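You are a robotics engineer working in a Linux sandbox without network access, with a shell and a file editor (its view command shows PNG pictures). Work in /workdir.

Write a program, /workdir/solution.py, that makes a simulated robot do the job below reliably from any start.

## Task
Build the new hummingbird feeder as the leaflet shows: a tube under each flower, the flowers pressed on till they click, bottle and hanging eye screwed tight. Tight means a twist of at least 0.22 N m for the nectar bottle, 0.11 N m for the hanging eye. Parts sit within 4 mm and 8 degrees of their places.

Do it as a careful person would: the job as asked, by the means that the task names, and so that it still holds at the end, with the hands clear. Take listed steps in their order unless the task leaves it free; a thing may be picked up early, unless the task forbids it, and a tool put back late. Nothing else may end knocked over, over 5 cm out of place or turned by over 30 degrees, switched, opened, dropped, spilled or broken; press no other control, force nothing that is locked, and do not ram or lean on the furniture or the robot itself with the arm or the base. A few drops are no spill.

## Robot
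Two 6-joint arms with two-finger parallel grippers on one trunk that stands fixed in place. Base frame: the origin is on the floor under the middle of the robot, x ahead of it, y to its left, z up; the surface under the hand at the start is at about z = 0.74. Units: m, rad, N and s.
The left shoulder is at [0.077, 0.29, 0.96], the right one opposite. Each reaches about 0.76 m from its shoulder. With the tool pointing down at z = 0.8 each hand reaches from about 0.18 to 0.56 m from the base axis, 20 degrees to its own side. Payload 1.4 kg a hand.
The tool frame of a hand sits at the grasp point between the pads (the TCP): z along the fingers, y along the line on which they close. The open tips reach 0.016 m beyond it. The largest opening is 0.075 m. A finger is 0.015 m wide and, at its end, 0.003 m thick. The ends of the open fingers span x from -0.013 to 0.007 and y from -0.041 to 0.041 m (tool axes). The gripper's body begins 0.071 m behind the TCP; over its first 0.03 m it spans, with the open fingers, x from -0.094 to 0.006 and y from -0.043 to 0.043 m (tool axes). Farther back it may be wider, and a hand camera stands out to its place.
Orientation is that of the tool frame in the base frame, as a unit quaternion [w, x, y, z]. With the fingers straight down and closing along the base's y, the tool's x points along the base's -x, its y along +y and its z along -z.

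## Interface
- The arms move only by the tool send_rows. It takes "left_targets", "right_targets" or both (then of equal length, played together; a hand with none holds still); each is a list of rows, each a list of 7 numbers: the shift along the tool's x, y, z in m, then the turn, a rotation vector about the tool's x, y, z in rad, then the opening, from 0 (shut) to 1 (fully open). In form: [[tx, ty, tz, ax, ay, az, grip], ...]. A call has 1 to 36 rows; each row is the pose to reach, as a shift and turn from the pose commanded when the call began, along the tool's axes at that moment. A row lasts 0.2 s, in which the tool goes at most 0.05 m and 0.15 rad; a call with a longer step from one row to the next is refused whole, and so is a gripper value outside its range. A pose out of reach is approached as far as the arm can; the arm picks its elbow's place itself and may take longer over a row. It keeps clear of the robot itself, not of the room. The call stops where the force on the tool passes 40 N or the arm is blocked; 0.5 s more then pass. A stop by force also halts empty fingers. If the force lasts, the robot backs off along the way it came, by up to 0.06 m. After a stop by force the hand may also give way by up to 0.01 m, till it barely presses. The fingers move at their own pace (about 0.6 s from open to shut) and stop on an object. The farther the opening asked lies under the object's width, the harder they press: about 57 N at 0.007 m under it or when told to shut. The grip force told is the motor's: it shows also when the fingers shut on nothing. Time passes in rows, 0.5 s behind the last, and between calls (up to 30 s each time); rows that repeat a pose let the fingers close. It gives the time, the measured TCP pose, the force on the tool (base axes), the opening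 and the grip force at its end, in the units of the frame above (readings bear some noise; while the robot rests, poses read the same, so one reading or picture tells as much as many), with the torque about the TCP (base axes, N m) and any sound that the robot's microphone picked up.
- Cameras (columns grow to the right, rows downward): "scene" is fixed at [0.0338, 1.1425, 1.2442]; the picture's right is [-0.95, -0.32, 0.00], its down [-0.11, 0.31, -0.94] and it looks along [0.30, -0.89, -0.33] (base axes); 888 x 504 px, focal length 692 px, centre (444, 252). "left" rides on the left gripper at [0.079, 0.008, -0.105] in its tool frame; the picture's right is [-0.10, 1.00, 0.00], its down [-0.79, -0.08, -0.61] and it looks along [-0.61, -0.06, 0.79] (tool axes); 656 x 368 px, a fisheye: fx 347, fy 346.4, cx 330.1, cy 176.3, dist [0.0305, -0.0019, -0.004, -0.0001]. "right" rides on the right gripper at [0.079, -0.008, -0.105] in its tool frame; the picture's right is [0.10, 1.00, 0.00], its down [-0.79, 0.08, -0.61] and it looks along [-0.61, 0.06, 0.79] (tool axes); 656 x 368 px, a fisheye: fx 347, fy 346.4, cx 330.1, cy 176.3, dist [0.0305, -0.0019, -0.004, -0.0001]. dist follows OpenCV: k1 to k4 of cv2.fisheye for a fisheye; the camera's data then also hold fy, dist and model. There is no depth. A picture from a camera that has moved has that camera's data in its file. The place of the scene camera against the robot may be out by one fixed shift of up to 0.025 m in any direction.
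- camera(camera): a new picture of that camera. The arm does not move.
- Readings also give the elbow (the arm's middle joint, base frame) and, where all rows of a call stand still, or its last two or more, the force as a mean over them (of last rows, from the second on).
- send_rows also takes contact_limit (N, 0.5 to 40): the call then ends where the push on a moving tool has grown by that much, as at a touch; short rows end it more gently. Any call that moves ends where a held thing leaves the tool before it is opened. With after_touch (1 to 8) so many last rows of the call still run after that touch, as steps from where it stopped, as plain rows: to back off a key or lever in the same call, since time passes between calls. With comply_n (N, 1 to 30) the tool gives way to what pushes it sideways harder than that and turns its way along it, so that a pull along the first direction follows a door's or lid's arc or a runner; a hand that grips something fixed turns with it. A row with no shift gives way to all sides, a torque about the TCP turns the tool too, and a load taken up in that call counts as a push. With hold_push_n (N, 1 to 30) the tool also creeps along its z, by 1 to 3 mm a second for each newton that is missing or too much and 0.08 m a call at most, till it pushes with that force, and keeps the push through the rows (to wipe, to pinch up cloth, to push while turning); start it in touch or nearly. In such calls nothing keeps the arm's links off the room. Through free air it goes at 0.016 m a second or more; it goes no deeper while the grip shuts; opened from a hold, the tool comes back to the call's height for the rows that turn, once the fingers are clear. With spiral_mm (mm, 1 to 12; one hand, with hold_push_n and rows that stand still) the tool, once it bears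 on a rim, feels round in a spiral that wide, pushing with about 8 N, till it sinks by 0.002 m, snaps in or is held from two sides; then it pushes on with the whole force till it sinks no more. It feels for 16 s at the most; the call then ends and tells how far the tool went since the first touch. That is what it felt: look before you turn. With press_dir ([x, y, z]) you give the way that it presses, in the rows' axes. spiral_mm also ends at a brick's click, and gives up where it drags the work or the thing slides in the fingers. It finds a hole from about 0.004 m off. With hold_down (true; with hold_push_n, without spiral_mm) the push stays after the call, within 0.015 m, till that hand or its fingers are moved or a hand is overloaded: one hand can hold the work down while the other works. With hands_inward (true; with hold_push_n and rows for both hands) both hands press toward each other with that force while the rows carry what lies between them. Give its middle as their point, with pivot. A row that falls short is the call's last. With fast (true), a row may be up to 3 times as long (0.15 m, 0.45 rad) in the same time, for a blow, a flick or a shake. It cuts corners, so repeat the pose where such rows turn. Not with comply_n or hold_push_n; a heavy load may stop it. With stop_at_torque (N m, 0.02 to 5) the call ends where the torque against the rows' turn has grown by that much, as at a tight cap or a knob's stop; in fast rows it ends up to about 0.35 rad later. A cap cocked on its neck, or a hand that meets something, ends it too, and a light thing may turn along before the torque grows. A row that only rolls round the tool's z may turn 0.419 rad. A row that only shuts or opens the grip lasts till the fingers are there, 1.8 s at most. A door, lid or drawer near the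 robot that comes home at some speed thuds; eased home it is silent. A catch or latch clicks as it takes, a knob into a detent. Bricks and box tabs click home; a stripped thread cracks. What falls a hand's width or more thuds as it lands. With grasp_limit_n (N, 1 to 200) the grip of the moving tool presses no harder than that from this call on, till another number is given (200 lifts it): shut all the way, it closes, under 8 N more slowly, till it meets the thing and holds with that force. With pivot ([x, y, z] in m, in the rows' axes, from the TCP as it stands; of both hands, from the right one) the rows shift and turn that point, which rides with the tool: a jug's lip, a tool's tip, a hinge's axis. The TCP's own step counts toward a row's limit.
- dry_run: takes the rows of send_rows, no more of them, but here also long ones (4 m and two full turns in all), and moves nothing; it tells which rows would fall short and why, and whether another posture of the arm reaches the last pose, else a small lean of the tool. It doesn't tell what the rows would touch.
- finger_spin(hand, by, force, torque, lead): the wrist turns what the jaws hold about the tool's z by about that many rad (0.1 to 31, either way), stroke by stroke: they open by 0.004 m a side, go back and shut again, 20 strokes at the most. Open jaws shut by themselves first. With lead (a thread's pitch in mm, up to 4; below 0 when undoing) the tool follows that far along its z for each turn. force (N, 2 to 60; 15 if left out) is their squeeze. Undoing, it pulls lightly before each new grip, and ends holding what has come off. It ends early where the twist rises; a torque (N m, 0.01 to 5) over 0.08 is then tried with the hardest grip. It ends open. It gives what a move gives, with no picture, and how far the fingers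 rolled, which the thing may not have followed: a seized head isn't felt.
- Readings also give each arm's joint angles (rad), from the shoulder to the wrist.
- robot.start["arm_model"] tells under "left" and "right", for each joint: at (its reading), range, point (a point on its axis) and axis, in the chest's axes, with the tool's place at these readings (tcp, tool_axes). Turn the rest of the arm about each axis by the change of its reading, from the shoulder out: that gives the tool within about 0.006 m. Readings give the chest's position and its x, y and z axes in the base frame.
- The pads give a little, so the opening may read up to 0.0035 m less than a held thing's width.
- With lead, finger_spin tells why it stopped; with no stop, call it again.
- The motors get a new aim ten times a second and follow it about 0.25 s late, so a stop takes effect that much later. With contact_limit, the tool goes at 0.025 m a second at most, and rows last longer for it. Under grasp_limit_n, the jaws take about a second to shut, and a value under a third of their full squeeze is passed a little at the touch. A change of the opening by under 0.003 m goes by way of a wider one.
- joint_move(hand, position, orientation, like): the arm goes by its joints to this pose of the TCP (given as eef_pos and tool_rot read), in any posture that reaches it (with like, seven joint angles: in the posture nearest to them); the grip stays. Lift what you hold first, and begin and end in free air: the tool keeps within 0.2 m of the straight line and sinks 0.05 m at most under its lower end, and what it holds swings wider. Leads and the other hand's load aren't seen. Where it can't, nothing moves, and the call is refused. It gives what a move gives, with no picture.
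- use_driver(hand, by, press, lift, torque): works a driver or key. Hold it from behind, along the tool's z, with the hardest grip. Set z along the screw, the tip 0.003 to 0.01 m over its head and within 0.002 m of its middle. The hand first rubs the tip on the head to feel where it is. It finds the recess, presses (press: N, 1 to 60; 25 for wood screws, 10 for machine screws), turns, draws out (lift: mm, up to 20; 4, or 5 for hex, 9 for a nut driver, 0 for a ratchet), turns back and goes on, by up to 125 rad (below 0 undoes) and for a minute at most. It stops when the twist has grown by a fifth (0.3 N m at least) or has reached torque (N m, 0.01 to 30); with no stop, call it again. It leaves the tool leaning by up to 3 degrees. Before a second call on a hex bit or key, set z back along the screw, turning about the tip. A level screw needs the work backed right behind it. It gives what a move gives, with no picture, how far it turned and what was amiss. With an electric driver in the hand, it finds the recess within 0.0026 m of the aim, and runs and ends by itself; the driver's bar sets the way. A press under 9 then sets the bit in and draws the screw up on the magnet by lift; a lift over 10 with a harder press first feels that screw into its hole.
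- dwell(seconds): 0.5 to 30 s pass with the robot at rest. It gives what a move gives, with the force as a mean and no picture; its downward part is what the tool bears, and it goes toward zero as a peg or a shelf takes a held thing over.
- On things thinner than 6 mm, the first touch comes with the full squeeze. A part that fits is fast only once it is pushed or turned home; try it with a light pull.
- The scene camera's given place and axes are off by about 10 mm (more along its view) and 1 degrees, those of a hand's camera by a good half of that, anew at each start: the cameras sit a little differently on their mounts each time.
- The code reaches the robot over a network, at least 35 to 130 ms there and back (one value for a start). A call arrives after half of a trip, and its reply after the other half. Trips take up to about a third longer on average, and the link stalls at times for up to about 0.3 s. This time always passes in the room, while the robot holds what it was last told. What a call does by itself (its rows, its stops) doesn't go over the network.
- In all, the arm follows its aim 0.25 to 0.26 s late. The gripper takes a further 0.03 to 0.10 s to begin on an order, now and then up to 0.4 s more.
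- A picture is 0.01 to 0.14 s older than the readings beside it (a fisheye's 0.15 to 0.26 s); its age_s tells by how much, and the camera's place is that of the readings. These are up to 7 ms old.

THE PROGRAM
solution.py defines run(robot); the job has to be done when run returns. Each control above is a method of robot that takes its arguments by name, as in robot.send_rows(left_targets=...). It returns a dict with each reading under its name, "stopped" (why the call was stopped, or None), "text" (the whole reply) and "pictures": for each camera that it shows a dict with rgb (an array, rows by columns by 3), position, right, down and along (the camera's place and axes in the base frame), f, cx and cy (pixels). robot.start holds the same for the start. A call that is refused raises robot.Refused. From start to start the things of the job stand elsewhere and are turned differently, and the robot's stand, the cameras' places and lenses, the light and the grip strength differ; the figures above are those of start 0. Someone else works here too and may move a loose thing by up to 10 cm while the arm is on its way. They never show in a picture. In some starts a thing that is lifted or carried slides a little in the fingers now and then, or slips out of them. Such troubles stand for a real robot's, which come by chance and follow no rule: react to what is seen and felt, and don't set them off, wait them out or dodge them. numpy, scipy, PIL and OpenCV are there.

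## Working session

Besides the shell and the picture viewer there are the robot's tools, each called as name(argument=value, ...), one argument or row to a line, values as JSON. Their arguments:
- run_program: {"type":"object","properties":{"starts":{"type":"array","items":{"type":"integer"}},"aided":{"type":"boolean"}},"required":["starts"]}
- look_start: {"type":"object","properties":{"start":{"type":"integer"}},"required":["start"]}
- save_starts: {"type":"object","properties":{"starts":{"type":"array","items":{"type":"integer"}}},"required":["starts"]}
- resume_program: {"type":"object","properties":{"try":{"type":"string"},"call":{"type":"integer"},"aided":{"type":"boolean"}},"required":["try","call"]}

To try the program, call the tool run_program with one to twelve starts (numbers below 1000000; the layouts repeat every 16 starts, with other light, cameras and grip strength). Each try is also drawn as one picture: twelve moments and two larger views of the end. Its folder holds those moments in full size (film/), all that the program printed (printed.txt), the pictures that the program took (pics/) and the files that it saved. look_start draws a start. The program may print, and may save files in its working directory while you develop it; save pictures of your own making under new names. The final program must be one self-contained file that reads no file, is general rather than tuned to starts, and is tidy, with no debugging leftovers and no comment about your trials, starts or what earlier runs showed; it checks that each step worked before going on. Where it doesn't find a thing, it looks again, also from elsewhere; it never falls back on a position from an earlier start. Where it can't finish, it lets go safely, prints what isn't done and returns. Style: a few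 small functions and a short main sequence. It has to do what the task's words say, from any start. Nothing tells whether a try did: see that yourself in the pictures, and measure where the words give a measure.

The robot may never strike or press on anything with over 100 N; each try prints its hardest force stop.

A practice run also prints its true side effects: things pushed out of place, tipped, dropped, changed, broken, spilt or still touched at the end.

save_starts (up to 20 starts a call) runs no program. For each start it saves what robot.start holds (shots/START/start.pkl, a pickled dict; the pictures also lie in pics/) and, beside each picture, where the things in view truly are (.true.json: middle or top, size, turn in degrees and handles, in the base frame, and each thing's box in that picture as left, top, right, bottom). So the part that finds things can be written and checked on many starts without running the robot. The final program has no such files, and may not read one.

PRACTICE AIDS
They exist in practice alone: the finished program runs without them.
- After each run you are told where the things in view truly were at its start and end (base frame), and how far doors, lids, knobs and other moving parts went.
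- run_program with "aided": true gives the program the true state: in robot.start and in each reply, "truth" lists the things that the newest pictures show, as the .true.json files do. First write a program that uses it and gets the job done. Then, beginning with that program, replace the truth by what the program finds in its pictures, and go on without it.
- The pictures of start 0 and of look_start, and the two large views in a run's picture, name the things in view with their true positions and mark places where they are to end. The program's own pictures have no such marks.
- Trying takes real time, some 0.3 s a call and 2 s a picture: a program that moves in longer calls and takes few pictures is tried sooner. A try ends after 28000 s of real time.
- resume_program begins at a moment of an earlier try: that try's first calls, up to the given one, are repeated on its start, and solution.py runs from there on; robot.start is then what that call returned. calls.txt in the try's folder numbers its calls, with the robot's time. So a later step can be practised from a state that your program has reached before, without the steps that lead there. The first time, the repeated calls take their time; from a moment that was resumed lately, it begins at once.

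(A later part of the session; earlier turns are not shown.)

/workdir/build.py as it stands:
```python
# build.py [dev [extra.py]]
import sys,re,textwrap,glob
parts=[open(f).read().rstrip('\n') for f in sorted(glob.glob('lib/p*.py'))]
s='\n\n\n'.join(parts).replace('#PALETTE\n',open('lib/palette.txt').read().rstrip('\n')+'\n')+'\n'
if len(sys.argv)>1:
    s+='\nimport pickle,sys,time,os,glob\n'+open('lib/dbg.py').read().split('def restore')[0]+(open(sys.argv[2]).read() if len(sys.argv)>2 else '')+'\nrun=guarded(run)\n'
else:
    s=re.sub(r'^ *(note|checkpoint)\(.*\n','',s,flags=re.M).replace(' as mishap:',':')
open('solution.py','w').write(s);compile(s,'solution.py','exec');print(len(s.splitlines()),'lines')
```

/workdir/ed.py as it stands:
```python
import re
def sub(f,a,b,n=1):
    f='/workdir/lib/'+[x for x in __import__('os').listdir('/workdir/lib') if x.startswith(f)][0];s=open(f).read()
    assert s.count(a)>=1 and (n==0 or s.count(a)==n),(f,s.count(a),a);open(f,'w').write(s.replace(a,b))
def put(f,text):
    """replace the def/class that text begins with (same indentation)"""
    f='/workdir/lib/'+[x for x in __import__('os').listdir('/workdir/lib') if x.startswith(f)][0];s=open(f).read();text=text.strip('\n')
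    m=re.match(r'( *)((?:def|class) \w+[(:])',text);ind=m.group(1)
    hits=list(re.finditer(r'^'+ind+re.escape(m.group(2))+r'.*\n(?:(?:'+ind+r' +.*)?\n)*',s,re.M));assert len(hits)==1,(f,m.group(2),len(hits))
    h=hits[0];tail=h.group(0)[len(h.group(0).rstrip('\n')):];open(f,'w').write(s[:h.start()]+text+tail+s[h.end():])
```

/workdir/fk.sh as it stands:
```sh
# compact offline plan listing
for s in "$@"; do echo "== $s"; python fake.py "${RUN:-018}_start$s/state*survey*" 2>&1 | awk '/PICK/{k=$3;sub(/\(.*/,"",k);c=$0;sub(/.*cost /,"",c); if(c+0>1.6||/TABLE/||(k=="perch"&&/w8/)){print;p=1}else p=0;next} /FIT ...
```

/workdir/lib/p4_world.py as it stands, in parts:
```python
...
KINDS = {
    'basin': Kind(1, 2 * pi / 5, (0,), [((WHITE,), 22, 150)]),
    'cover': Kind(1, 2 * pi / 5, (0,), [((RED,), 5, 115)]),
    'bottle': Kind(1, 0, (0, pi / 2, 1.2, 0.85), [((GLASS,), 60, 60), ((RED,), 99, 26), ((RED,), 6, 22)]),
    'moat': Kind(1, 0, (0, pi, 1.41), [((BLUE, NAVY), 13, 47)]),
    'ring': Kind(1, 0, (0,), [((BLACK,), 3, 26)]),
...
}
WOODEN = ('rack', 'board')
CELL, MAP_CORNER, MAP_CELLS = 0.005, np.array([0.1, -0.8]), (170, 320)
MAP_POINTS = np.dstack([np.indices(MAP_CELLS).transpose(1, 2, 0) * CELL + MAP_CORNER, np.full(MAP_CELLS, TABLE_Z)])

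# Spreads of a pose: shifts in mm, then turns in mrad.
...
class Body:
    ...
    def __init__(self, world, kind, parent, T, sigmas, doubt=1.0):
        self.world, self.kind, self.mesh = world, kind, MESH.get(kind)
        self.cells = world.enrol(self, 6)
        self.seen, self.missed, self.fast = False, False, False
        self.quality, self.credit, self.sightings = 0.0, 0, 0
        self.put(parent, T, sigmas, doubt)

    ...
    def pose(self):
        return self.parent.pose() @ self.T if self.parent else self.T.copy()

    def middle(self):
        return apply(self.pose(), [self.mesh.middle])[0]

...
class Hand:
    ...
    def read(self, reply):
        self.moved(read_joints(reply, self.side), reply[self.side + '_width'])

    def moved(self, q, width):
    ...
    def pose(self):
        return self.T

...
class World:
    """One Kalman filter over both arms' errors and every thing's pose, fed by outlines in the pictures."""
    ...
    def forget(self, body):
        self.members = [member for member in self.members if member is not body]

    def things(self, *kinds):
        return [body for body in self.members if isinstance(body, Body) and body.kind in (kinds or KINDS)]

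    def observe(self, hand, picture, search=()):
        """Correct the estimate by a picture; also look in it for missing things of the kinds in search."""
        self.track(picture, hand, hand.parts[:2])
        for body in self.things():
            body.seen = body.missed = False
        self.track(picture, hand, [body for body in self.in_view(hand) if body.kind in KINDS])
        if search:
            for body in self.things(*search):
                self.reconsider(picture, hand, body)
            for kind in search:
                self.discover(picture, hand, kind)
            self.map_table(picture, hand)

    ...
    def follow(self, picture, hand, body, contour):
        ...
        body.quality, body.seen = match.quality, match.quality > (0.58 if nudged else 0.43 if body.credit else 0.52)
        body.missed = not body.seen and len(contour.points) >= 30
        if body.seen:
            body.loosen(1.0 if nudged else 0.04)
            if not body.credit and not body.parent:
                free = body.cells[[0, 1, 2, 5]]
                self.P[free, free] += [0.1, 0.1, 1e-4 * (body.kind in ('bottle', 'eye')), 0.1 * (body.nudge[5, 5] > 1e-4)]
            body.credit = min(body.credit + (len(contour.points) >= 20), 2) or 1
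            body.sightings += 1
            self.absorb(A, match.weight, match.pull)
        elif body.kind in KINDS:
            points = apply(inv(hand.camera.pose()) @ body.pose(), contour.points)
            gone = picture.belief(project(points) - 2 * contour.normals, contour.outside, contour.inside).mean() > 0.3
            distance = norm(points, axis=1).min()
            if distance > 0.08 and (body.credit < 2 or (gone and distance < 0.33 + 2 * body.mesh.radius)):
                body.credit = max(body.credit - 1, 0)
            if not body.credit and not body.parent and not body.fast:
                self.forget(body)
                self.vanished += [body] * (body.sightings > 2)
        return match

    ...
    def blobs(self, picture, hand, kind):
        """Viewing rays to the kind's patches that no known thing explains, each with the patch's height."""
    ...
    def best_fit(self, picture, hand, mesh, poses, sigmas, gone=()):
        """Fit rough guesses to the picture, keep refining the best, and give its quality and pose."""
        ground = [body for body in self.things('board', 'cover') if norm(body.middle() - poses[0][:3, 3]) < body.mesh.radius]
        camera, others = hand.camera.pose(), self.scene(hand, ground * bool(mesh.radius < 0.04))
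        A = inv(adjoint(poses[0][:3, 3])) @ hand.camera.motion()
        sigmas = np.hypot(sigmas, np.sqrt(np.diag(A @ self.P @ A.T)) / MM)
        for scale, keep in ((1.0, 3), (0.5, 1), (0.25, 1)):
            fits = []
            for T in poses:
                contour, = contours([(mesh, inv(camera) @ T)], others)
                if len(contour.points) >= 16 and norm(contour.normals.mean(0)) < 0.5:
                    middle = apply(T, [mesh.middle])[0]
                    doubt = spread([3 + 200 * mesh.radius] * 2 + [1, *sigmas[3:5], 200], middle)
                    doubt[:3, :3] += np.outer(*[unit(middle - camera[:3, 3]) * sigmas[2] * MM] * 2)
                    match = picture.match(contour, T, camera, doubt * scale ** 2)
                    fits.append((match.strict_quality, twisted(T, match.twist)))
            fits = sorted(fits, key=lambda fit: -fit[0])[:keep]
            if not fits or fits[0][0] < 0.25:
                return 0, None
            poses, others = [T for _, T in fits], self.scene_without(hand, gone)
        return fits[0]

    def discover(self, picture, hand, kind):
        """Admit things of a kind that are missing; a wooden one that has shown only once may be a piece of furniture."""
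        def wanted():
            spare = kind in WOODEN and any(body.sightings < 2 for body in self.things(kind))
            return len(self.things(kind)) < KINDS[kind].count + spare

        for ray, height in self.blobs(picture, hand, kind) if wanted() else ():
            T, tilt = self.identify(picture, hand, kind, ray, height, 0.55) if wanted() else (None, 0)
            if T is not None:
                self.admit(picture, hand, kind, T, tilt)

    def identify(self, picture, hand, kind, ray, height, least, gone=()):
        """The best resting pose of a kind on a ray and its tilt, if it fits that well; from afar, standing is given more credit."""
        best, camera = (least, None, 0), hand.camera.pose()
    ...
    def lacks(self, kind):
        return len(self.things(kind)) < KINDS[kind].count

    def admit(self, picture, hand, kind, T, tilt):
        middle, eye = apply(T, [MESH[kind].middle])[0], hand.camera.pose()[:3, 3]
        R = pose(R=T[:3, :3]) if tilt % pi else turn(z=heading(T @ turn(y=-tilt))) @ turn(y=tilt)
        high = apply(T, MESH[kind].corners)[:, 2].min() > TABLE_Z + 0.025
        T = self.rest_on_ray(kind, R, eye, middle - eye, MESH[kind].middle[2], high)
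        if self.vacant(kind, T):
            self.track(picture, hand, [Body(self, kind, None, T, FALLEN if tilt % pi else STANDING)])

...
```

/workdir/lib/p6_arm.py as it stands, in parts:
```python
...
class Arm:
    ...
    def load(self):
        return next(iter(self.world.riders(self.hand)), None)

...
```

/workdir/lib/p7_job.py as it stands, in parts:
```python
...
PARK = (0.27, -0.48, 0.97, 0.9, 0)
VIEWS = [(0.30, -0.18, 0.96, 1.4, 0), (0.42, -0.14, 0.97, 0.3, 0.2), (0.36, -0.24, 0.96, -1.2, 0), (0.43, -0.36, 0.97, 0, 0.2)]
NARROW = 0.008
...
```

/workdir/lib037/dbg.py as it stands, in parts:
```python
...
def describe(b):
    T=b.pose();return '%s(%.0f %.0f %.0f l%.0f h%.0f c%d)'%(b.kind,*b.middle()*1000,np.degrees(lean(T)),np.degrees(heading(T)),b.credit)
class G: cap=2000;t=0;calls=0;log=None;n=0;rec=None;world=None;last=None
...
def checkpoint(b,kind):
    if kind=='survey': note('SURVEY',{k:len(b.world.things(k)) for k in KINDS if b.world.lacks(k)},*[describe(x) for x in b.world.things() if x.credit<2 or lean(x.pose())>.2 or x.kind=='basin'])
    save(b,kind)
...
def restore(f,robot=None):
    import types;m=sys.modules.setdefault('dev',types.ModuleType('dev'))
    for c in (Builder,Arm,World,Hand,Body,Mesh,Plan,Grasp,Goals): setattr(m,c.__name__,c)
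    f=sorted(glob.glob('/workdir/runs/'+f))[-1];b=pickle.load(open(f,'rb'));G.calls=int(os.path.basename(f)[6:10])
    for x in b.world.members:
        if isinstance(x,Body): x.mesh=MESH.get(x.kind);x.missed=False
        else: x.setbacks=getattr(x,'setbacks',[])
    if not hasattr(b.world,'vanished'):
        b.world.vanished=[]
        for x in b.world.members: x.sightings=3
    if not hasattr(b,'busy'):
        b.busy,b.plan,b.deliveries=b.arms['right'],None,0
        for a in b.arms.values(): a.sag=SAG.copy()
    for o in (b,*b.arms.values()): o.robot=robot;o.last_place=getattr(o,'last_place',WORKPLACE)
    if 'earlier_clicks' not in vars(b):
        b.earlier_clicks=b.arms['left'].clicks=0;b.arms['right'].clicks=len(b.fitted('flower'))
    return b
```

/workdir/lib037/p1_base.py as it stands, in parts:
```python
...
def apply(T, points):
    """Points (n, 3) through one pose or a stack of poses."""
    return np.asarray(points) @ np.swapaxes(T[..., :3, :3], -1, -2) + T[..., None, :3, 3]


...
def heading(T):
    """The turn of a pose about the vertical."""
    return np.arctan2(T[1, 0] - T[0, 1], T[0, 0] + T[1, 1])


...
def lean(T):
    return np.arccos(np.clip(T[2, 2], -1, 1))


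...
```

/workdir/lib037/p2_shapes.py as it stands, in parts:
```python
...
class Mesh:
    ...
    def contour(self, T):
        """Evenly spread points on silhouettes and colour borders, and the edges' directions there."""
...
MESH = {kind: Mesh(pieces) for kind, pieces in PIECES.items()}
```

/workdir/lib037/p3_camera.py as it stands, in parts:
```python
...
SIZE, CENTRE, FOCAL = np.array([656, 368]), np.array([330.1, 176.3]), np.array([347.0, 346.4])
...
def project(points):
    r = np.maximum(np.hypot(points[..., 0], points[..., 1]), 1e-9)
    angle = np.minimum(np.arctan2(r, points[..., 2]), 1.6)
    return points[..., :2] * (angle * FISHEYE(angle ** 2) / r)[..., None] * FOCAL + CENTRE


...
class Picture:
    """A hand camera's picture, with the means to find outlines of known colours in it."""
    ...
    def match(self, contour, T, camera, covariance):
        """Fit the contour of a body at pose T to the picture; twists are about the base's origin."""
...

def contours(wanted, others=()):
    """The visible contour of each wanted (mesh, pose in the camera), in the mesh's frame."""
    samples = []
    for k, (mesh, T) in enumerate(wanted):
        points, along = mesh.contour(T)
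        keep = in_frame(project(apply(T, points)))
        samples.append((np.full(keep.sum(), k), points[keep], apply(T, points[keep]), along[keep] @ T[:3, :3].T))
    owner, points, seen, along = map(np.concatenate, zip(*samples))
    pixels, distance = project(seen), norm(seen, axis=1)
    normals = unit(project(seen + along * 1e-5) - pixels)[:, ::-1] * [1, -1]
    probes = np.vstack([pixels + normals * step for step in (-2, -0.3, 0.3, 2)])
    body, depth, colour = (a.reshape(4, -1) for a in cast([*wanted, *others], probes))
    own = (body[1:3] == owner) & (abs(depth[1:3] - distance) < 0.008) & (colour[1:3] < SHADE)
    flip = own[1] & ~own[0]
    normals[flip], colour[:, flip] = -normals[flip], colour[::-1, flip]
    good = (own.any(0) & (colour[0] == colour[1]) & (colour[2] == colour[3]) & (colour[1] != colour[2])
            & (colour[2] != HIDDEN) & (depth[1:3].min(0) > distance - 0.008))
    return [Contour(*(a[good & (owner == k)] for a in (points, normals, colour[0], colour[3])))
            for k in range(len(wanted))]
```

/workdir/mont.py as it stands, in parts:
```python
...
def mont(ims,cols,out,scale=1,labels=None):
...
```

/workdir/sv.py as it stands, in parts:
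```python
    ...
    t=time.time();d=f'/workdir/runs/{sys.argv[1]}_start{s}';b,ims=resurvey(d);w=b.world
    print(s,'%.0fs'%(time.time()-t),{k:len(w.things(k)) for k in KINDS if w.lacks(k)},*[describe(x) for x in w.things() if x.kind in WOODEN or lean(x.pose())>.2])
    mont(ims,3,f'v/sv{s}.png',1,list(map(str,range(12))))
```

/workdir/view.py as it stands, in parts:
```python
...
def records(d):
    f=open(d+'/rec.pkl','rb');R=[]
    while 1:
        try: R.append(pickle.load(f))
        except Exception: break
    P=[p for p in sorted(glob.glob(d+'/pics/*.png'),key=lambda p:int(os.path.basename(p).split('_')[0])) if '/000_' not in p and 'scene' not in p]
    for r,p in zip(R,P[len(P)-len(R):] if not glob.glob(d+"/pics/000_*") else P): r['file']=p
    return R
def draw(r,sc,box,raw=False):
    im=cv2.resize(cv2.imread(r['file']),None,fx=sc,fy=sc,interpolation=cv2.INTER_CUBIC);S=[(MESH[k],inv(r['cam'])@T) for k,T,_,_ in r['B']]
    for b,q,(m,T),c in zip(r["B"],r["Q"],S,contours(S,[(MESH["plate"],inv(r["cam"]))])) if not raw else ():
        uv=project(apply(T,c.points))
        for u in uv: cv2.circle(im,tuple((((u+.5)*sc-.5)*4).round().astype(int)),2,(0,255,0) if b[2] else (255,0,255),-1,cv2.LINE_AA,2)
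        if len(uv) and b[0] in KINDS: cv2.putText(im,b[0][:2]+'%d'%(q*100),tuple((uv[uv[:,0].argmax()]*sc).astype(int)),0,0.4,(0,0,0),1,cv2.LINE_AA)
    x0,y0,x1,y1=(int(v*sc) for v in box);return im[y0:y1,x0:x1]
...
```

View /workdir/v/m.png

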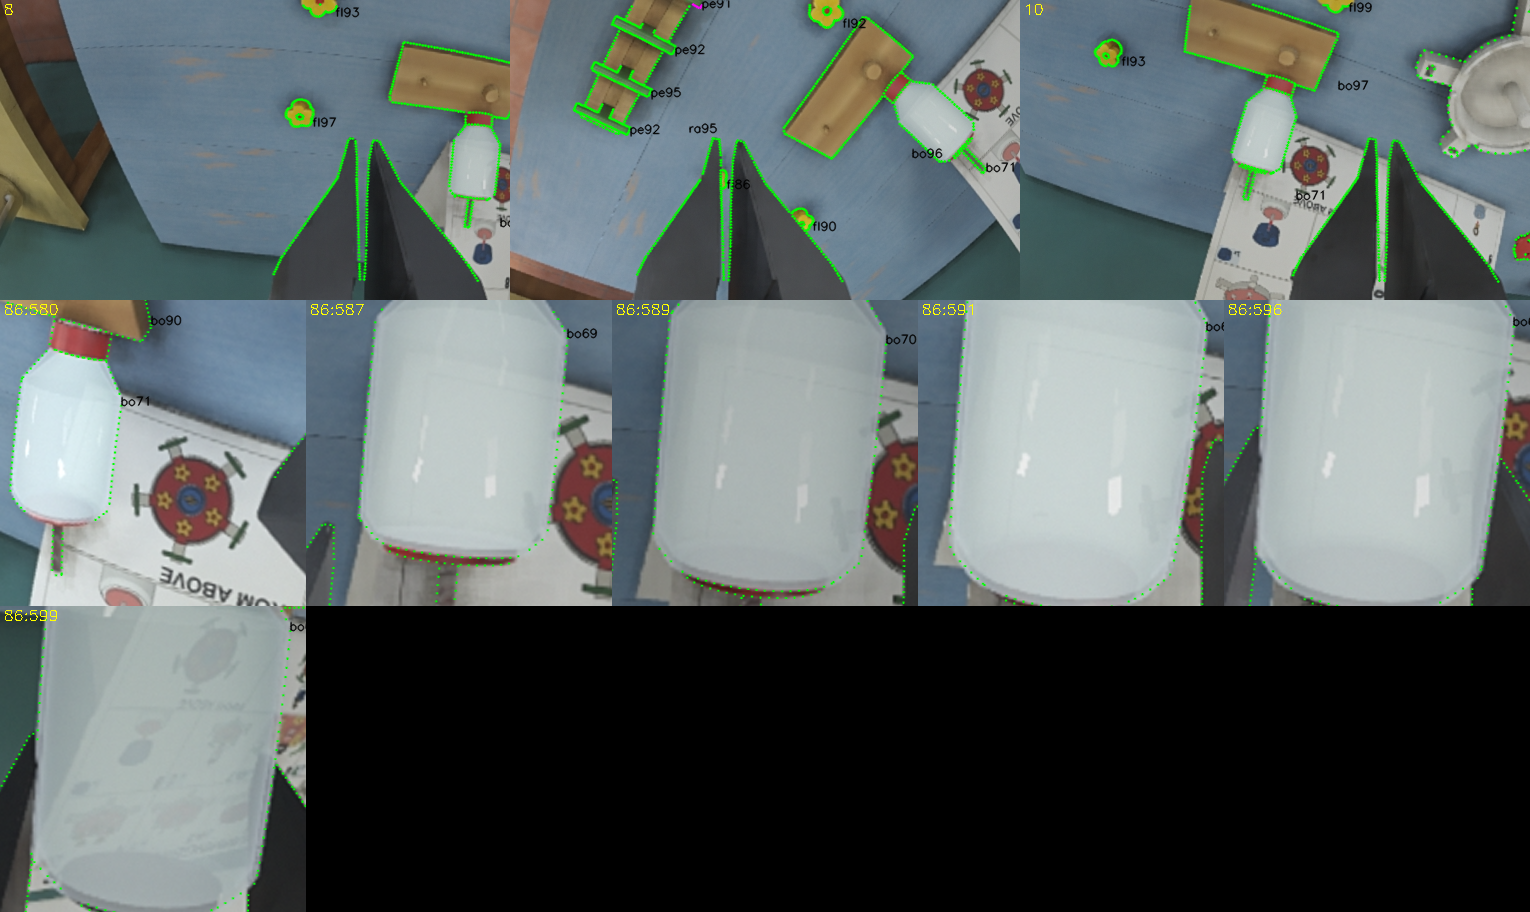

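```bash
cd /workdir && cat > fp.py <<'E'
from view import *
load(globals());exec(open('lib/dbg.py').read());G.log=sys.stdout
_bf=World.best_fit;Q=[]
def bf(self,*a):
    q,T=_bf(self,*a);Q.append((q,T));return q,T
World.best_fit=bf
best={k:[] for k in KINDS}
for d in sorted(glob.glob('runs/'+sys.argv[1])):
    R=records(d);b=restore(d[5:]+'/state*_survey*');w=b.world
    for r in R[:10]:
        h=w.hands[r['side']];h.moved(r['q'],r['w']);p=Picture(cv2.imread(r['file'])[:,:,::-1]);w.observe(h,p)
        for k in KINDS:
            for ray,ht in w.blobs(p,h,k) if not w.lacks(k) else ():
                Q.clear();w.identify(p,h,k,ray,ht,0)
                for q,T in Q:
                    if q>.36: best[k].append((q,'%.2f %s:%d (%.0f %.0f l%.0f)'%(q,d[14:],r['call'],*T[:2,3]*1000,np.degrees(lean(T)))))
for k in best: print(k,len(best[k]),*[s for q,s in sorted(best[k])[::-1][:7]],sep=' | ')
E
time python fp.py "03[57]_*"
```

```text
basin | 0
cover | 0
bottle | 159 | 0.64 86:21 (553 -190 l50) | 0.54 98:31 (730 -190 l43) | 0.53 91:21 (799 411 l49) | 0.51 83:31 (777 128 l46) | 0.51 82:31 (725 -147 l47) | 0.50 91:27 (784 435 l47) | 0.50 92:31 (817 91 l68)
moat | 6 | 0.57 88:22 (795 -184 l85) | 0.45 88:28 (809 -271 l0) | 0.43 91:30 (357 -190 l86) | 0.41 88:25 (807 -272 l0) | 0.39 88:22 (807 -165 l180) | 0.36 88:28 (807 -271 l180)
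ring | 1 | 0.71 88:31 (833 94 l0)
perch | 3 | 0.40 91:27 (713 731 l85) | 0.38 91:27 (574 730 l84) | 0.36 91:15 (636 794 l83)
rack | 77 | 0.95 100:3 (416 -441 l0) | 0.85 100:9 (418 -440 l0) | 0.56 81:22 (505 -794 l0) | 0.55 99:3 (494 -664 l0) | 0.53 116:24 (625 -418 l0) | 0.52 98:16 (647 804 l0) | 0.51 82:10 (614 -754 l0)
board | 87 | 0.98 116:9 (620 -375 l0) | 0.98 100:21 (618 -376 l0) | 0.96 100:9 (617 -374 l0) | 0.95 116:3 (621 -375 l0) | 0.95 100:24 (618 -376 l0) | 0.92 100:3 (618 -375 l0) | 0.92 100:27 (618 -376 l0)
flower | 15 | 0.96 93:21 (510 -599 l0) | 0.95 93:3 (510 -599 l0) | 0.93 82:25 (281 -348 l0) | 0.93 93:9 (509 -600 l0) | 0.92 82:4 (281 -346 l0) | 0.63 88:10 (459 -223 l92) | 0.55 88:10 (450 -224 l0)
eye | 7 | 0.61 81:4 (251 -155 l0) | 0.60 93:9 (516 -602 l97) | 0.42 99:3 (278 -121 l0) | 0.40 93:3 (497 -598 l100) | 0.39 93:3 (504 -600 l0) | 0.37 93:21 (507 -592 l0) | 0.36 83:4 (271 -115 l0)
tube | 635 | 0.77 107:24 (319 -620 l83) | 0.75 99:9 (612 -410 l88) | 0.74 91:6 (802 -22 l82) | 0.73 85:24 (365 -614 l85) | 0.73 86:9 (515 -457 l83) | 0.71 91:6 (823 -131 l77) | 0.67 88:25 (500 -522 l83)
real	3m0.153s
user	2m59.564s
sys	0m0.263s
```

```bash
cd /workdir && cat > fp2.py <<'E'
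from view import *
load(globals());exec(open('lib/dbg.py').read());G.log=sys.stdout
k=sys.argv[2];out=[];n=0
_bf=World.best_fit;Q=[]
def bf(self,*a):
    q,T=_bf(self,*a);Q.append((q,T));return q,T
World.best_fit=bf
for d in sorted(glob.glob('runs/'+sys.argv[1])):
    R=records(d);b=restore(d[5:]+'/state*_survey*');w=b.world
    for r in R[:10] if not w.lacks(k) else ():
        h=w.hands[r['side']];h.moved(r['q'],r['w']);p=Picture(cv2.imread(r['file'])[:,:,::-1]);w.observe(h,p);n+=1
        for ray,ht in w.blobs(p,h,k):
            Q.clear();T,tilt=w.identify(p,h,k,ray,ht,.47)
            if T is not None:
                q=next(q for q,X in Q if X is T);C=h.camera.pose();dd=norm((T-C)[:3,3]);s=q-max(.08,.008*dd/MESH[k].radius)*bool(tilt)
                u,v=np.clip(project(apply(inv(C)@T,[MESH[k].middle]))[0],40,SIZE-40).astype(int)
                out.append((s,'%.2f q%.2f %s:%d l%.0f'%(s,q,d[14:],r['call'],np.degrees(lean(T))),draw(dict(r,cam=C,B=[(k,T,True,0)],Q=[q]),2.4,(u-40,v-40,u+40,v+40))))
out.sort(key=lambda x:-x[0]);print(n,len(out),sum(o[0]>.55 for o in out));mont([o[2] for o in out[:24]],8,'v/m.png',1,[o[1] for o in out[:24]])
E
time python fp2.py "03[57]_*" tube
```

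```text
190 17 6
real	1m13.835s
user	1m13.539s
sys	0m0.248s
```

View /workdir/v/m.png

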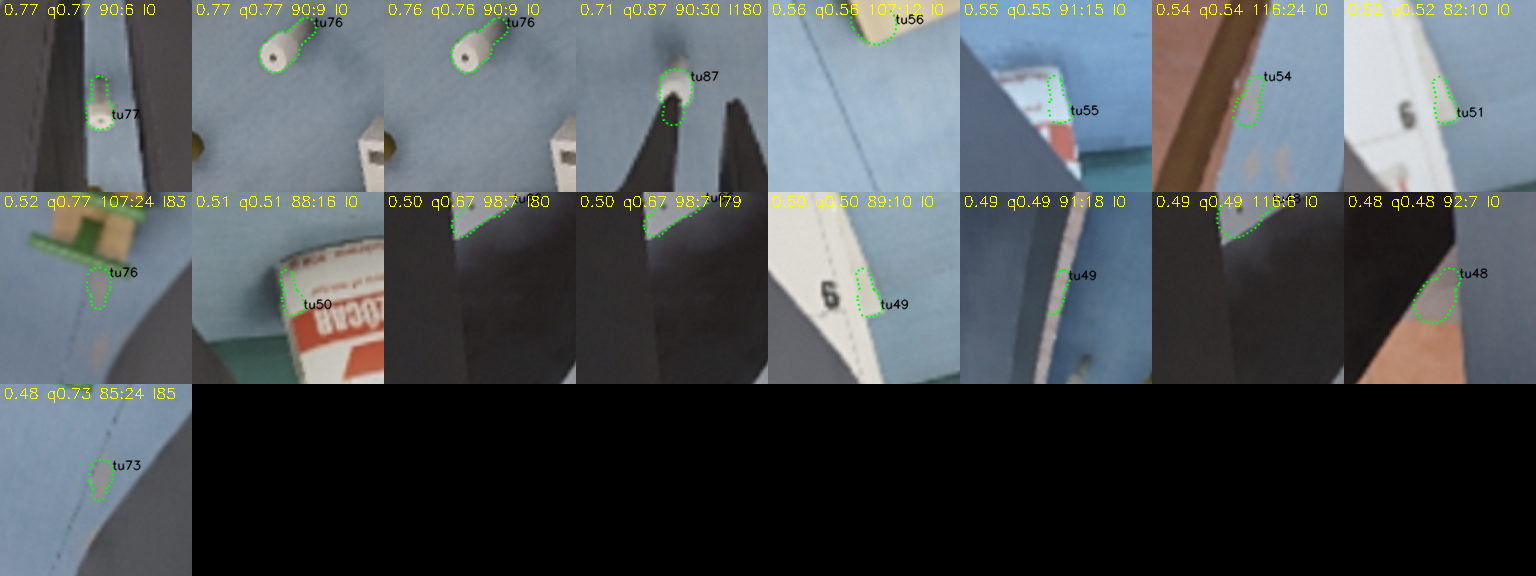

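```bash
cd /workdir && grep -h "SURVEY" runs/035_start{82,90,100}/log.txt runs/037_start81/log.txt | cut -c1-330; cat > q1.py <<'E'
from load import *
load(globals());exec(open('lib/dbg.py').read());G.log=sys.stdout
for s,k in ('035_start82','flower'),('035_start90','tube'),('037_start81','eye'):
    print([describe(x) for x in restore(s+'/state*_survey*').world.things(k)])
E
python q1.py; grep -h MISHAP runs/035_start{82,90}/log.txt; python sv.py 035 82 90 100 | cut -c1-400
```

```text
31 t57 SURVEY {} basin(501 -17 773 l0 h3 c2) bottle(608 -95 766 l89 h83 c2)
30 t53 SURVEY {} basin(476 -150 773 l0 h-1 c2) tube(327 -77 756 l180 h105 c1)
30 t54 SURVEY {} basin(486 -133 773 l0 h7 c2)
31 t56 SURVEY {} basin(505 -6 773 l0 h-2 c2)
['flower(324 -145 749 l0 h61 c2)', 'flower(463 -298 749 l0 h105 c2)', 'flower(510 -487 749 l0 h61 c2)', 'flower(510 -487 749 l0 h64 c2)', 'flower(566 -472 749 l0 h55 c2)']
['tube(435 -0 756 l0 h1 c2)', 'tube(450 147 756 l0 h0 c2)', 'tube(639 280 756 l0 h-0 c2)', 'tube(655 -123 756 l0 h1 c2)', 'tube(327 -77 756 l180 h105 c1)']
['eye(421 -195 760 l0 h-130 c2)']
396 t601 MISHAP the flower does not show where it was
762 t1220 MISHAP the moat does not show where it was
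82 5s {} rack(373 241 749 l0 h2 c2) rack(345 -351 749 l0 h-178 c2) board(579 -265 745 l0 h165 c2) board(755 -768 746 l0 h90 c2) bottle(608 -95 766 l89 h83 c2)
90 4s {} rack(371 146 749 l0 h-180 c2) rack(365 -405 749 l0 h-177 c2) board(571 -376 745 l0 h180 c2)
100 6s {} rack(423 145 749 l0 h-0 c2) rack(277 -27 749 l0 h-1 c2) board(617 -376 745 l0 h-1 c2) board(414 605 746 l0 h90 c1)
```

```bash
cd /workdir && python - <<'E'
from ed import *
put('p4','''
    def discover(self, picture, hand, kind):
        """Admit things of a kind that are missing, or that show better than one which has never shown well."""
        def wanted():
            return sum(body.merit > 0.75 or body.fast or bool(body.parent) for body in self.things(kind)) < KINDS[kind].count

        for ray, height in self.blobs(picture, hand, kind) if wanted() else ():
            T, tilt = self.identify(picture, hand, kind, ray, height, LEAST_MERIT.get(kind, 0.55)) if wanted() else (None, 0)
            if T is not None:
                self.admit(picture, hand, kind, T, tilt)
            if len(self.things(kind)) > KINDS[kind].count:
                self.forget(min(self.things(kind), key=lambda body: body.merit + body.fast + bool(body.parent)))
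''')
sub('p4',"WOODEN = ('rack', 'board')\n","""WOODEN = ('rack', 'board')
# How well a new thing must fit, if not as usual: scratches look much like a tube, and the bottle is pale.
LEAST_MERIT = {'tube': 0.59, 'bottle': 0.52}
""")
sub('p4',"self.quality, self.credit, self.sightings = 0.0, 0, 0","self.quality, self.merit, self.credit = 0.0, 0.0, 0")
sub('p4',"            body.sightings += 1\n","            body.merit = max(body.merit, match.strict_quality * telling(contour))\n")
sub('p4',"(body.sightings > 2)","(body.merit > 0.7 or body.kind == 'bottle')")
sub('p4',"if len(contour.points) >= 16 and norm(contour.normals.mean(0)) < 0.5:","if telling(contour):")
sub('p3',"def contours(",'''def telling(contour):
    """Whether enough of an outline shows, from enough sides, to tell what the thing is."""
    return len(contour.points) >= 16 and norm(contour.normals.mean(0)) < 0.5


def contours(''')
sub('p4',"""        if search:
            for body in self.things(*search):""","""        for body in self.things():
            if not body.parent and not self.vacant(body.kind, body.T, body):
                self.forget(body)
        if search:
            for body in self.things(*search):""")
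put('p4','''
    def vacant(self, kind, T, claimant=None):
        """Whether no other thing of the kind, which has shown as well as the claimant, is known to be there."""
        rivals = [body for body in self.things(kind) if not claimant or (body is not claimant and body.merit >= claimant.merit)]
        return all(norm(body.middle() - apply(T, [body.mesh.middle])) > 0.011 for body in rivals)
''')
s=open('lib/dbg.py').read()
s=s.replace("""    if not hasattr(b.world,'vanished'):
        b.world.vanished=[]
        for x in b.world.members: x.sightings=3
""","""    b.world.vanished=getattr(b.world,'vanished',[])
    for x in b.world.members+b.world.vanished: x.merit=getattr(x,'merit',.9)
""").replace("c%d)'%(b.kind,*b.middle()*1000,np.degrees(lean(T)),np.degrees(heading(T)),b.credit)","c%d m%.0f)'%(b.kind,*b.middle()*1000,np.degrees(lean(T)),np.degrees(heading(T)),b.credit,b.merit*100)").replace("if x.credit<2 or lean","if x.merit<.75 or lean")
open('lib/dbg.py','w').write(s)
s=open('sv.py').read().replace("x.kind in WOODEN or","x.merit<.8 or");open('sv.py','w').write(s)
E
(python sv.py 035 84 100 82 91 83 90 80 88 89 92 > /tmp/a.txt; python sv.py 025 $(ls -d runs/025_start* | sed 's/.*start//') >> /tmp/a.txt) & python sv.py 037 99 115 85 93 86 87 81 94 95 116 107 98 | cut -c1-300; python sv.py 024 $(ls -d runs/024_start* | sed 's/.*start//') | cut -c1-300; wait; cut -c1-300 /tmp/a.txt
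```

```text
99 4s {}
115 4s {}
85 5s {} rack(304 -387 749 l0 h3 c2 m70)
93 6s {} bottle(350 -360 806 l39 h-149 c2 m98)
86 14s {} bottle(604 -188 797 l44 h-2 c2 m66)
87 6s {'tube': 4}
81 4s {} basin(505 -6 773 l0 h-2 c2 m78)
48 5s {}
49 4s {}
84 6s {}
65 4s {} basin(505 -6 773 l0 h-2 c2 m76)
66 4s {} bottle(608 -94 766 l90 h84 c2 m95)
67 7s {}
68 6s {} tube(352 166 756 l0 h1 c2 m80) tube(340 -135 756 l0 h1 c2 m79)Traceback (most recent call last):
  File "/workdir/sv.py", line 28, in <module>
    t=time.time();d=f'/workdir/runs/{sys.argv[1]}_start{s}';b,ims=resurvey(d);w=b.world
                                                                  ~~~~~~~~^^^
  File "/workdir/sv.py", line 23, in resurvey
    w.hands[side].moved(q,wd);w.observe(w.hands[side],p,KINDS);ims.append(overlay(w,w.hands[side],p.rgb,1))
                              ~~~~~~~~~^^^^^^^^^^^^^^^^^^^^^^^
  File "/workdir/lib/p4_world.py", line 182, in observe
    self.track(picture, hand, [body for body in self.in_view(hand) if body.kind in KINDS])
    ~~~~~~~~~~^^^^^^^^^^^^^^^^^^^^^^^^^^^^^^^^^^^^^^^^^^^^^^^^^^^^^^^^^^^^^^^^^^^^^^^^^^^^
  File "/workdir/lib/p4_world.py", line 215, in track
    self.follow(picture, hand, body, contour)
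    ~~~~~~~~~~~^^^^^^^^^^^^^^^^^^^^^^^^^^^^^^
  File "<string>", line 11, in follow
  File "/workdir/lib/p4_world.py", line 246, in follow
    self.vanished += [body] * (body.merit > 0.7 or body.kind == 'bottle')
                     ~~~~~~~^~~~~~~~~~~~~~~~~~~~~~~~~~~~~~~~~~~~~~~~~~~~~
TypeError: can't multiply sequence by non-int of type 'numpy.bool'
Traceback (most recent call last):
  File "/workdir/sv.py", line 28, in <module>
    t=time.time();d=f'/workdir/runs/{sys.argv[1]}_start{s}';b,ims=resurvey(d);w=b.world
                                                                  ~~~~~~~~^^^
  File "/workdir/sv.py", line 23, in resurvey
    w.hands[side].moved(q,wd);w.observe(w.hands[side],p,KINDS);ims.append(overlay(w,w.hands[side],p.rgb,1))
                              ~~~~~~~~~^^^^^^^^^^^^^^^^^^^^^^^
  File "/workdir/lib/p4_world.py", line 182, in observe
    self.track(picture, hand, [body for body in self.in_view(hand) if body.kind in KINDS])
    ~~~~~~~~~~^^^^^^^^^^^^^^^^^^^^^^^^^^^^^^^^^^^^^^^^^^^^^^^^^^^^^^^^^^^^^^^^^^^^^^^^^^^^
  File "/workdir/lib/p4_world.py", line 215, in track
    self.follow(picture, hand, body, contour)
    ~~~~~~~~~~~^^^^^^^^^^^^^^^^^^^^^^^^^^^^^^
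  File "<string>", line 11, in follow
  File "/workdir/lib/p4_world.py", line 246, in follow
    self.vanished += [body] * (body.merit > 0.7 or body.kind == 'bottle')
                     ~~~~~~~^~~~~~~~~~~~~~~~~~~~~~~~~~~~~~~~~~~~~~~~~~~~~
TypeError: can't multiply sequence by non-int of type 'numpy.bool'
Traceback (most recent call last):
  File "/workdir/sv.py", line 28, in <module>
    t=time.time();d=f'/workdir/runs/{sys.argv[1]}_start{s}';b,ims=resurvey(d);w=b.world
                                                                  ~~~~~~~~^^^
  File "/workdir/sv.py", line 23, in resurvey
    w.hands[side].moved(q,wd);w.observe(w.hands[side],p,KINDS);ims.append(overlay(w,w.hands[side],p.rgb,1))
                              ~~~~~~~~~^^^^^^^^^^^^^^^^^^^^^^^
  File "/workdir/lib/p4_world.py", line 182, in observe
    self.track(picture, hand, [body for body in self.in_view(hand) if body.kind in KINDS])
    ~~~~~~~~~~^^^^^^^^^^^^^^^^^^^^^^^^^^^^^^^^^^^^^^^^^^^^^^^^^^^^^^^^^^^^^^^^^^^^^^^^^^^^
  File "/workdir/lib/p4_world.py", line 215, in track
    self.follow(picture, hand, body, contour)
    ~~~~~~~~~~~^^^^^^^^^^^^^^^^^^^^^^^^^^^^^^
  File "<string>", line 11, in follow
  File "/workdir/lib/p4_world.py", line 246, in follow
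    self.vanished += [body] * (body.merit > 0.7 or body.kind == 'bottle')
                     ~~~~~~~^~~~~~~~~~~~~~~~~~~~~~~~~~~~~~~~~~~~~~~~~~~~~
TypeError: can't multiply sequence by non-int of type 'numpy.bool'
Traceback (most recent call last):
  File "/workdir/sv.py", line 28, in <module>
    t=time.time();d=f'/workdir/runs/{sys.argv[1]}_start{s}';b,ims=resurvey(d);w=b.world
                                                                  ~~~~~~~~^^^
  File "/workdir/sv.py", line 23, in resurvey
    w.hands[side].moved(q,wd);w.observe(w.hands[side],p,KINDS);ims.append(overlay(w,w.hands[side],p.rgb,1))
                              ~~~~~~~~~^^^^^^^^^^^^^^^^^^^^^^^
  File "/workdir/lib/p4_world.py", line 182, in observe
    self.track(picture, hand, [body for body in self.in_view(hand) if body.kind in KINDS])
    ~~~~~~~~~~^^^^^^^^^^^^^^^^^^^^^^^^^^^^^^^^^^^^^^^^^^^^^^^^^^^^^^^^^^^^^^^^^^^^^^^^^^^^
  File "/workdir/lib/p4_world.py", line 215, in track
    self.follow(picture, hand, body, contour)
    ~~~~~~~~~~~^^^^^^^^^^^^^^^^^^^^^^^^^^^^^^
  File "<string>", line 11, in follow
  File "/workdir/lib/p4_world.py", line 246, in follow
    self.vanished += [body] * (body.merit > 0.7 or body.kind == 'bottle')
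                     ~~~~~~~^~~~~~~~~~~~~~~~~~~~~~~~~~~~~~~~~~~~~~~~~~~~~
TypeError: can't multiply sequence by non-int of type 'numpy.bool'
```

```bash
cd /workdir && python - <<'E'
from ed import *
sub('p4',"""                self.vanished += [body] * (body.merit > 0.7 or body.kind == 'bottle')
""","""                if body.merit > 0.7:
                    self.vanished.append(body)
""")
E
(python sv.py 035 84 100 82 91 83 90 80 88 89 92 > /tmp/a.txt; python sv.py 025 $(ls -d runs/025_start* | sed 's/.*start//') >> /tmp/a.txt) 2>&1 | tail -3 & python sv.py 037 94 95 116 107 98 2>&1| cut -c1-300 | tail -12; python sv.py 024 $(ls -d runs/024_start* | sed 's/.*start//') 2>&1 | cut -c1-300 | tail -12; wait; cut -c1-300 /tmp/a.txt
```

```text
94 4s {}
95 7s {'tube': 4}
116 5s {} basin(487 -133 773 l0 h8 c2 m80)
107 6s {'rack': 1} basin(422 -115 773 l0 h60 c2 m79) bottle(345 -217 766 l89 h-177 c2 m91) tube(280 -57 746 l82 h-99 c2 m91)
98 5s {} basin(500 -17 773 l0 h3 c2 m78) bottle(607 -94 766 l90 h83 c2 m93)
48 4s {}
49 3s {}
51 5s {}
52 5s {}
54 7s {} bottle(604 -189 797 l44 h1 c2 m78)
55 7s {'tube': 4}
56 6s {} tube(197 376 756 l0 h-0 c2 m76)
57 7s {} eye(481 -193 771 l0 h-164 c2 m78)
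59 5s {} bottle(345 -216 766 l89 h-177 c2 m97) tube(279 -58 746 l82 h-99 c2 m92) rack(270 146 749 l0 h-0 c2 m70)
61 5s {} bottle(350 -360 806 l38 h-148 c2 m97)
62 6s {}
63 6s {} tube(288 -18 756 l0 h0 c1 m76)
84 5s {}
100 6s {} perch(410 -488 765 l0 h84 c2 m80)
82 10s {} basin(501 -17 773 l0 h3 c2 m78) bottle(609 -94 766 l89 h84 c2 m92) tube(401 245 756 l0 h-2 c2 m74)
91 6s {} bottle(345 -216 766 l89 h-177 c2 m92) rack(298 -436 749 l0 h2 c2 m67) tube(279 -57 745 l81 h-99 c2 m98)
83 5s {}
90 4s {}
80 6s {'tube': 4}
88 4s {}
89 7s {}
92 5s {}
65 4s {} basin(505 -6 773 l0 h-2 c2 m76)
66 4s {} bottle(608 -94 766 l90 h84 c2 m95)
67 6s {}
68 6s {} tube(352 166 756 l0 h1 c2 m80) tube(340 -135 756 l0 h1 c2 m79)
69 5s {}
70 11s {} bottle(605 -188 797 l44 h0 c2 m70) tube(241 292 756 l0 h0 c2 m72)
71 4s {}
74 4s {} basin(475 -150 773 l0 h-1 c2 m79)
75 5s {'rack': 1} bottle(345 -217 766 l89 h-177 c2 m96) rack(299 -438 749 l0 h-178 c2 m70) tube(279 -57 746 l82 h-99 c2 m90)
77 5s {} bottle(350 -359 806 l38 h-149 c2 m98)
78 5s {}
79 5s {}
```

```bash
cd /workdir && python - <<'E'
from ed import *
sub('p7',"(0.30, -0.18, 0.96, 1.4, 0)","(0.30, -0.18, 0.96, 1.0, 0)")
E
sed -i 's/state\*survey\*/state*survey*/' fk.sh; (RUN=037 sh fk.sh 93 116 107 > /tmp/a.txt &  RUN=037 sh fk.sh 99 86 98; wait; cat /tmp/a.txt) | grep -v SET; python build.py dev
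```

```text
== 99
131 t2 PICK flower(540 -294 749 l0 h43 c2 m94) right tilt 35 w30 o49 cost 2.1 
137 t2 FIT [552.1 28.6] right tilt 35 r587 q3 0.88 q5 0.0 q6 0.0
145 t2 PICK flower(408 -365 749 l0 h73 c2 m94) right tilt 35 w30 o49 cost 2.1 
151 t2 FIT [489.3 100.1] right tilt 35 r582 q3 0.90 q5 -0.2 q6 -0.3
159 t3 PICK flower(541 -217 749 l0 h99 c2 m96) right tilt 14 w30 o49 cost 2.4 TO TABLE
186 t13 REVIEW flower
189 t13 REVIEW flower
192 t13 PICK flower(693 88 749 l0 h55 c2 m95) left tilt 49 w30 o49 cost 4.4 TO TABLE
233 t16 PICK perch(424 -162 765 l0 h89 c2 m93) left tilt 35 w56 o75 cost 2.5 
240 t16 FIT [443.0 127.6] left tilt 35 r415 q3 2.12 q5 0.1 q6 0.1
248 t17 PICK basin(532 75 773 l0 h5 c2 m83) left tilt 28 w18 o37 cost 8.8 TO TABLE
275 t18 PICK perch(422 -300 765 l0 h89 c2 m92) right tilt 42 w8 o40 cost 6.8 
281 t19 FIT [596.4 9.5] right tilt 42 r614 q3 0.81 q5 -0.2 q6 -0.3
289 t19 PICK perch(423 -254 765 l0 h89 c2 m95) right tilt 28 w8 o40 cost 8.4 
295 t22 FIT [416.8 92.1] right tilt 28 r527 q3 1.09 q5 -0.3 q6 -0.6
653 t25 HOPELESS bottle the bottle failed too often
668 t25 PICK eye(713 -247 760 l0 h97 c2 m94) right tilt 53 w28 o47 cost 3.2 TO TABLE
795 t27 END missing {'bottle': 1}
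== 86
30 t0 PICK cover(711 389 751 l0 h62 c2 m89) left tilt 42 w38 o57 cost 2.2 TO TABLE
243 t5 PICK basin(461 50 773 l0 h63 c2 m87) left tilt 7 w18 o37 cost 6.6 TO TABLE
300 t7 PICK bottle(604 -188 797 l44 h-2 c2 m66) right tilt 21 w56 o75 cost 2.8 TO TABLE
392 t10 PICK eye(297 -29 760 l0 h-170 c2 m95) right tilt 28 w28 o41 cost 2.4 
399 t12 FIT [430.0 20.0] right tilt 28 r485 q3 1.24 q5 -0.1 q6 -0.1
506 t12 END missing {}
== 98
107 t2 PICK tube(400 244 756 l0 h-1 c2 m92) left tilt 35 w14 o46 cost 2.2 
113 t2 FIT [550.3 -14.3] left tilt 35 r578 q3 1.18 q5 0.2 q6 0.4
121 t2 PICK basin(500 -17 773 l0 h3 c2 m78) left tilt 21 w18 o37 cost 6.7 TO TABLE
190 t4 PICK flower(281 -346 749 l0 h32 c2 m97) right tilt 7 w31 o50 cost 2.0 
196 t4 FIT [408.2 33.2] right tilt 7 r481 q3 0.98 q5 -0.1 q6 -0.9
288 t5 PICK bottle(607 -94 766 l90 h83 c2 m93) right tilt -14 w56 o75 cost 6.0 TO TABLE
501 t9 END missing {}
== 93
189 t3 PICK bottle(350 -360 806 l39 h-149 c2 m98) right tilt 42 w56 o75 cost 0.8 TO TABLE
480 t6 END missing {}
== 116
75 t1 PICK tube(720 263 756 l0 h-2 c2 m96) left tilt 42 w14 o46 cost 2.2 
82 t1 FIT [496.0 -83.5] left tilt 42 r575 q3 1.55 q5 0.2 q6 0.2
90 t2 PICK tube(655 -45 756 l0 h-2 c2 m94) right tilt 42 w14 o46 cost 2.9 
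97 t6 FIT [508.5 -177.8] right tilt 42 r459 q3 2.09 q5 0.1 q6 0.1
105 t6 PICK basin(487 -133 773 l0 h8 c2 m80) right tilt 7 w18 o37 cost 7.4 TO TABLE
117 t10 PICK tube(716 123 756 l0 h-0 c2 m92) left tilt 49 w14 o46 cost 7.1 
124 t14 FIT [364.5 -70.4] left tilt 49 r473 q3 2.23 q5 -0.0 q6 -0.0
175 t14 PICK flower(702 -282 749 l0 h51 c2 m95) right tilt 42 w30 o49 cost 1.9 TO TABLE
201 t18 PICK flower(757 -450 749 l0 h85 c2 m97) right tilt 53 w30 o49 cost 14.5 TO TABLE
377 t23 PICK moat(770 204 753 l0 h-1 c2 m90) left tilt 54 w52 o70 cost 3.0 TO TABLE
470 t25 END missing {}
== 107
45 t1 PICK flower(253 -61 749 l0 h74 c2 m93) right tilt -7 w30 o49 cost 0.6 TO TABLE
57 t1 PICK tube(280 -57 746 l82 h-99 c2 m91) right tilt 42 w14 o46 cost 3.1 
63 t11 FIT [376.0 -135.4] right tilt -40 r360 q3 1.34 q5 0.5 q6 -0.8
255 t16 PICK perch(295 -345 765 l0 h92 c2 m85) right tilt 0 w56 o75 cost 2.9 
261 t19 FIT [432.9 -218.2] right tilt -0 r382 q3 1.79 q5 -0.0 q6 1.5
284 t19 PICK basin(422 -115 773 l0 h60 c2 m79) right tilt 7 w18 o37 cost 0.1 TO TABLE
297 t19 PICK bottle(345 -217 766 l89 h-177 c2 m91) left tilt -21 w56 o75 cost 3.5 TO TABLE
305 t21 SELF 11.7 travel set_down
310 t21 SELF 4.8 move release
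311 t22 SELF 4.8 travel park
504 t24 END missing {}
2108 lines
```

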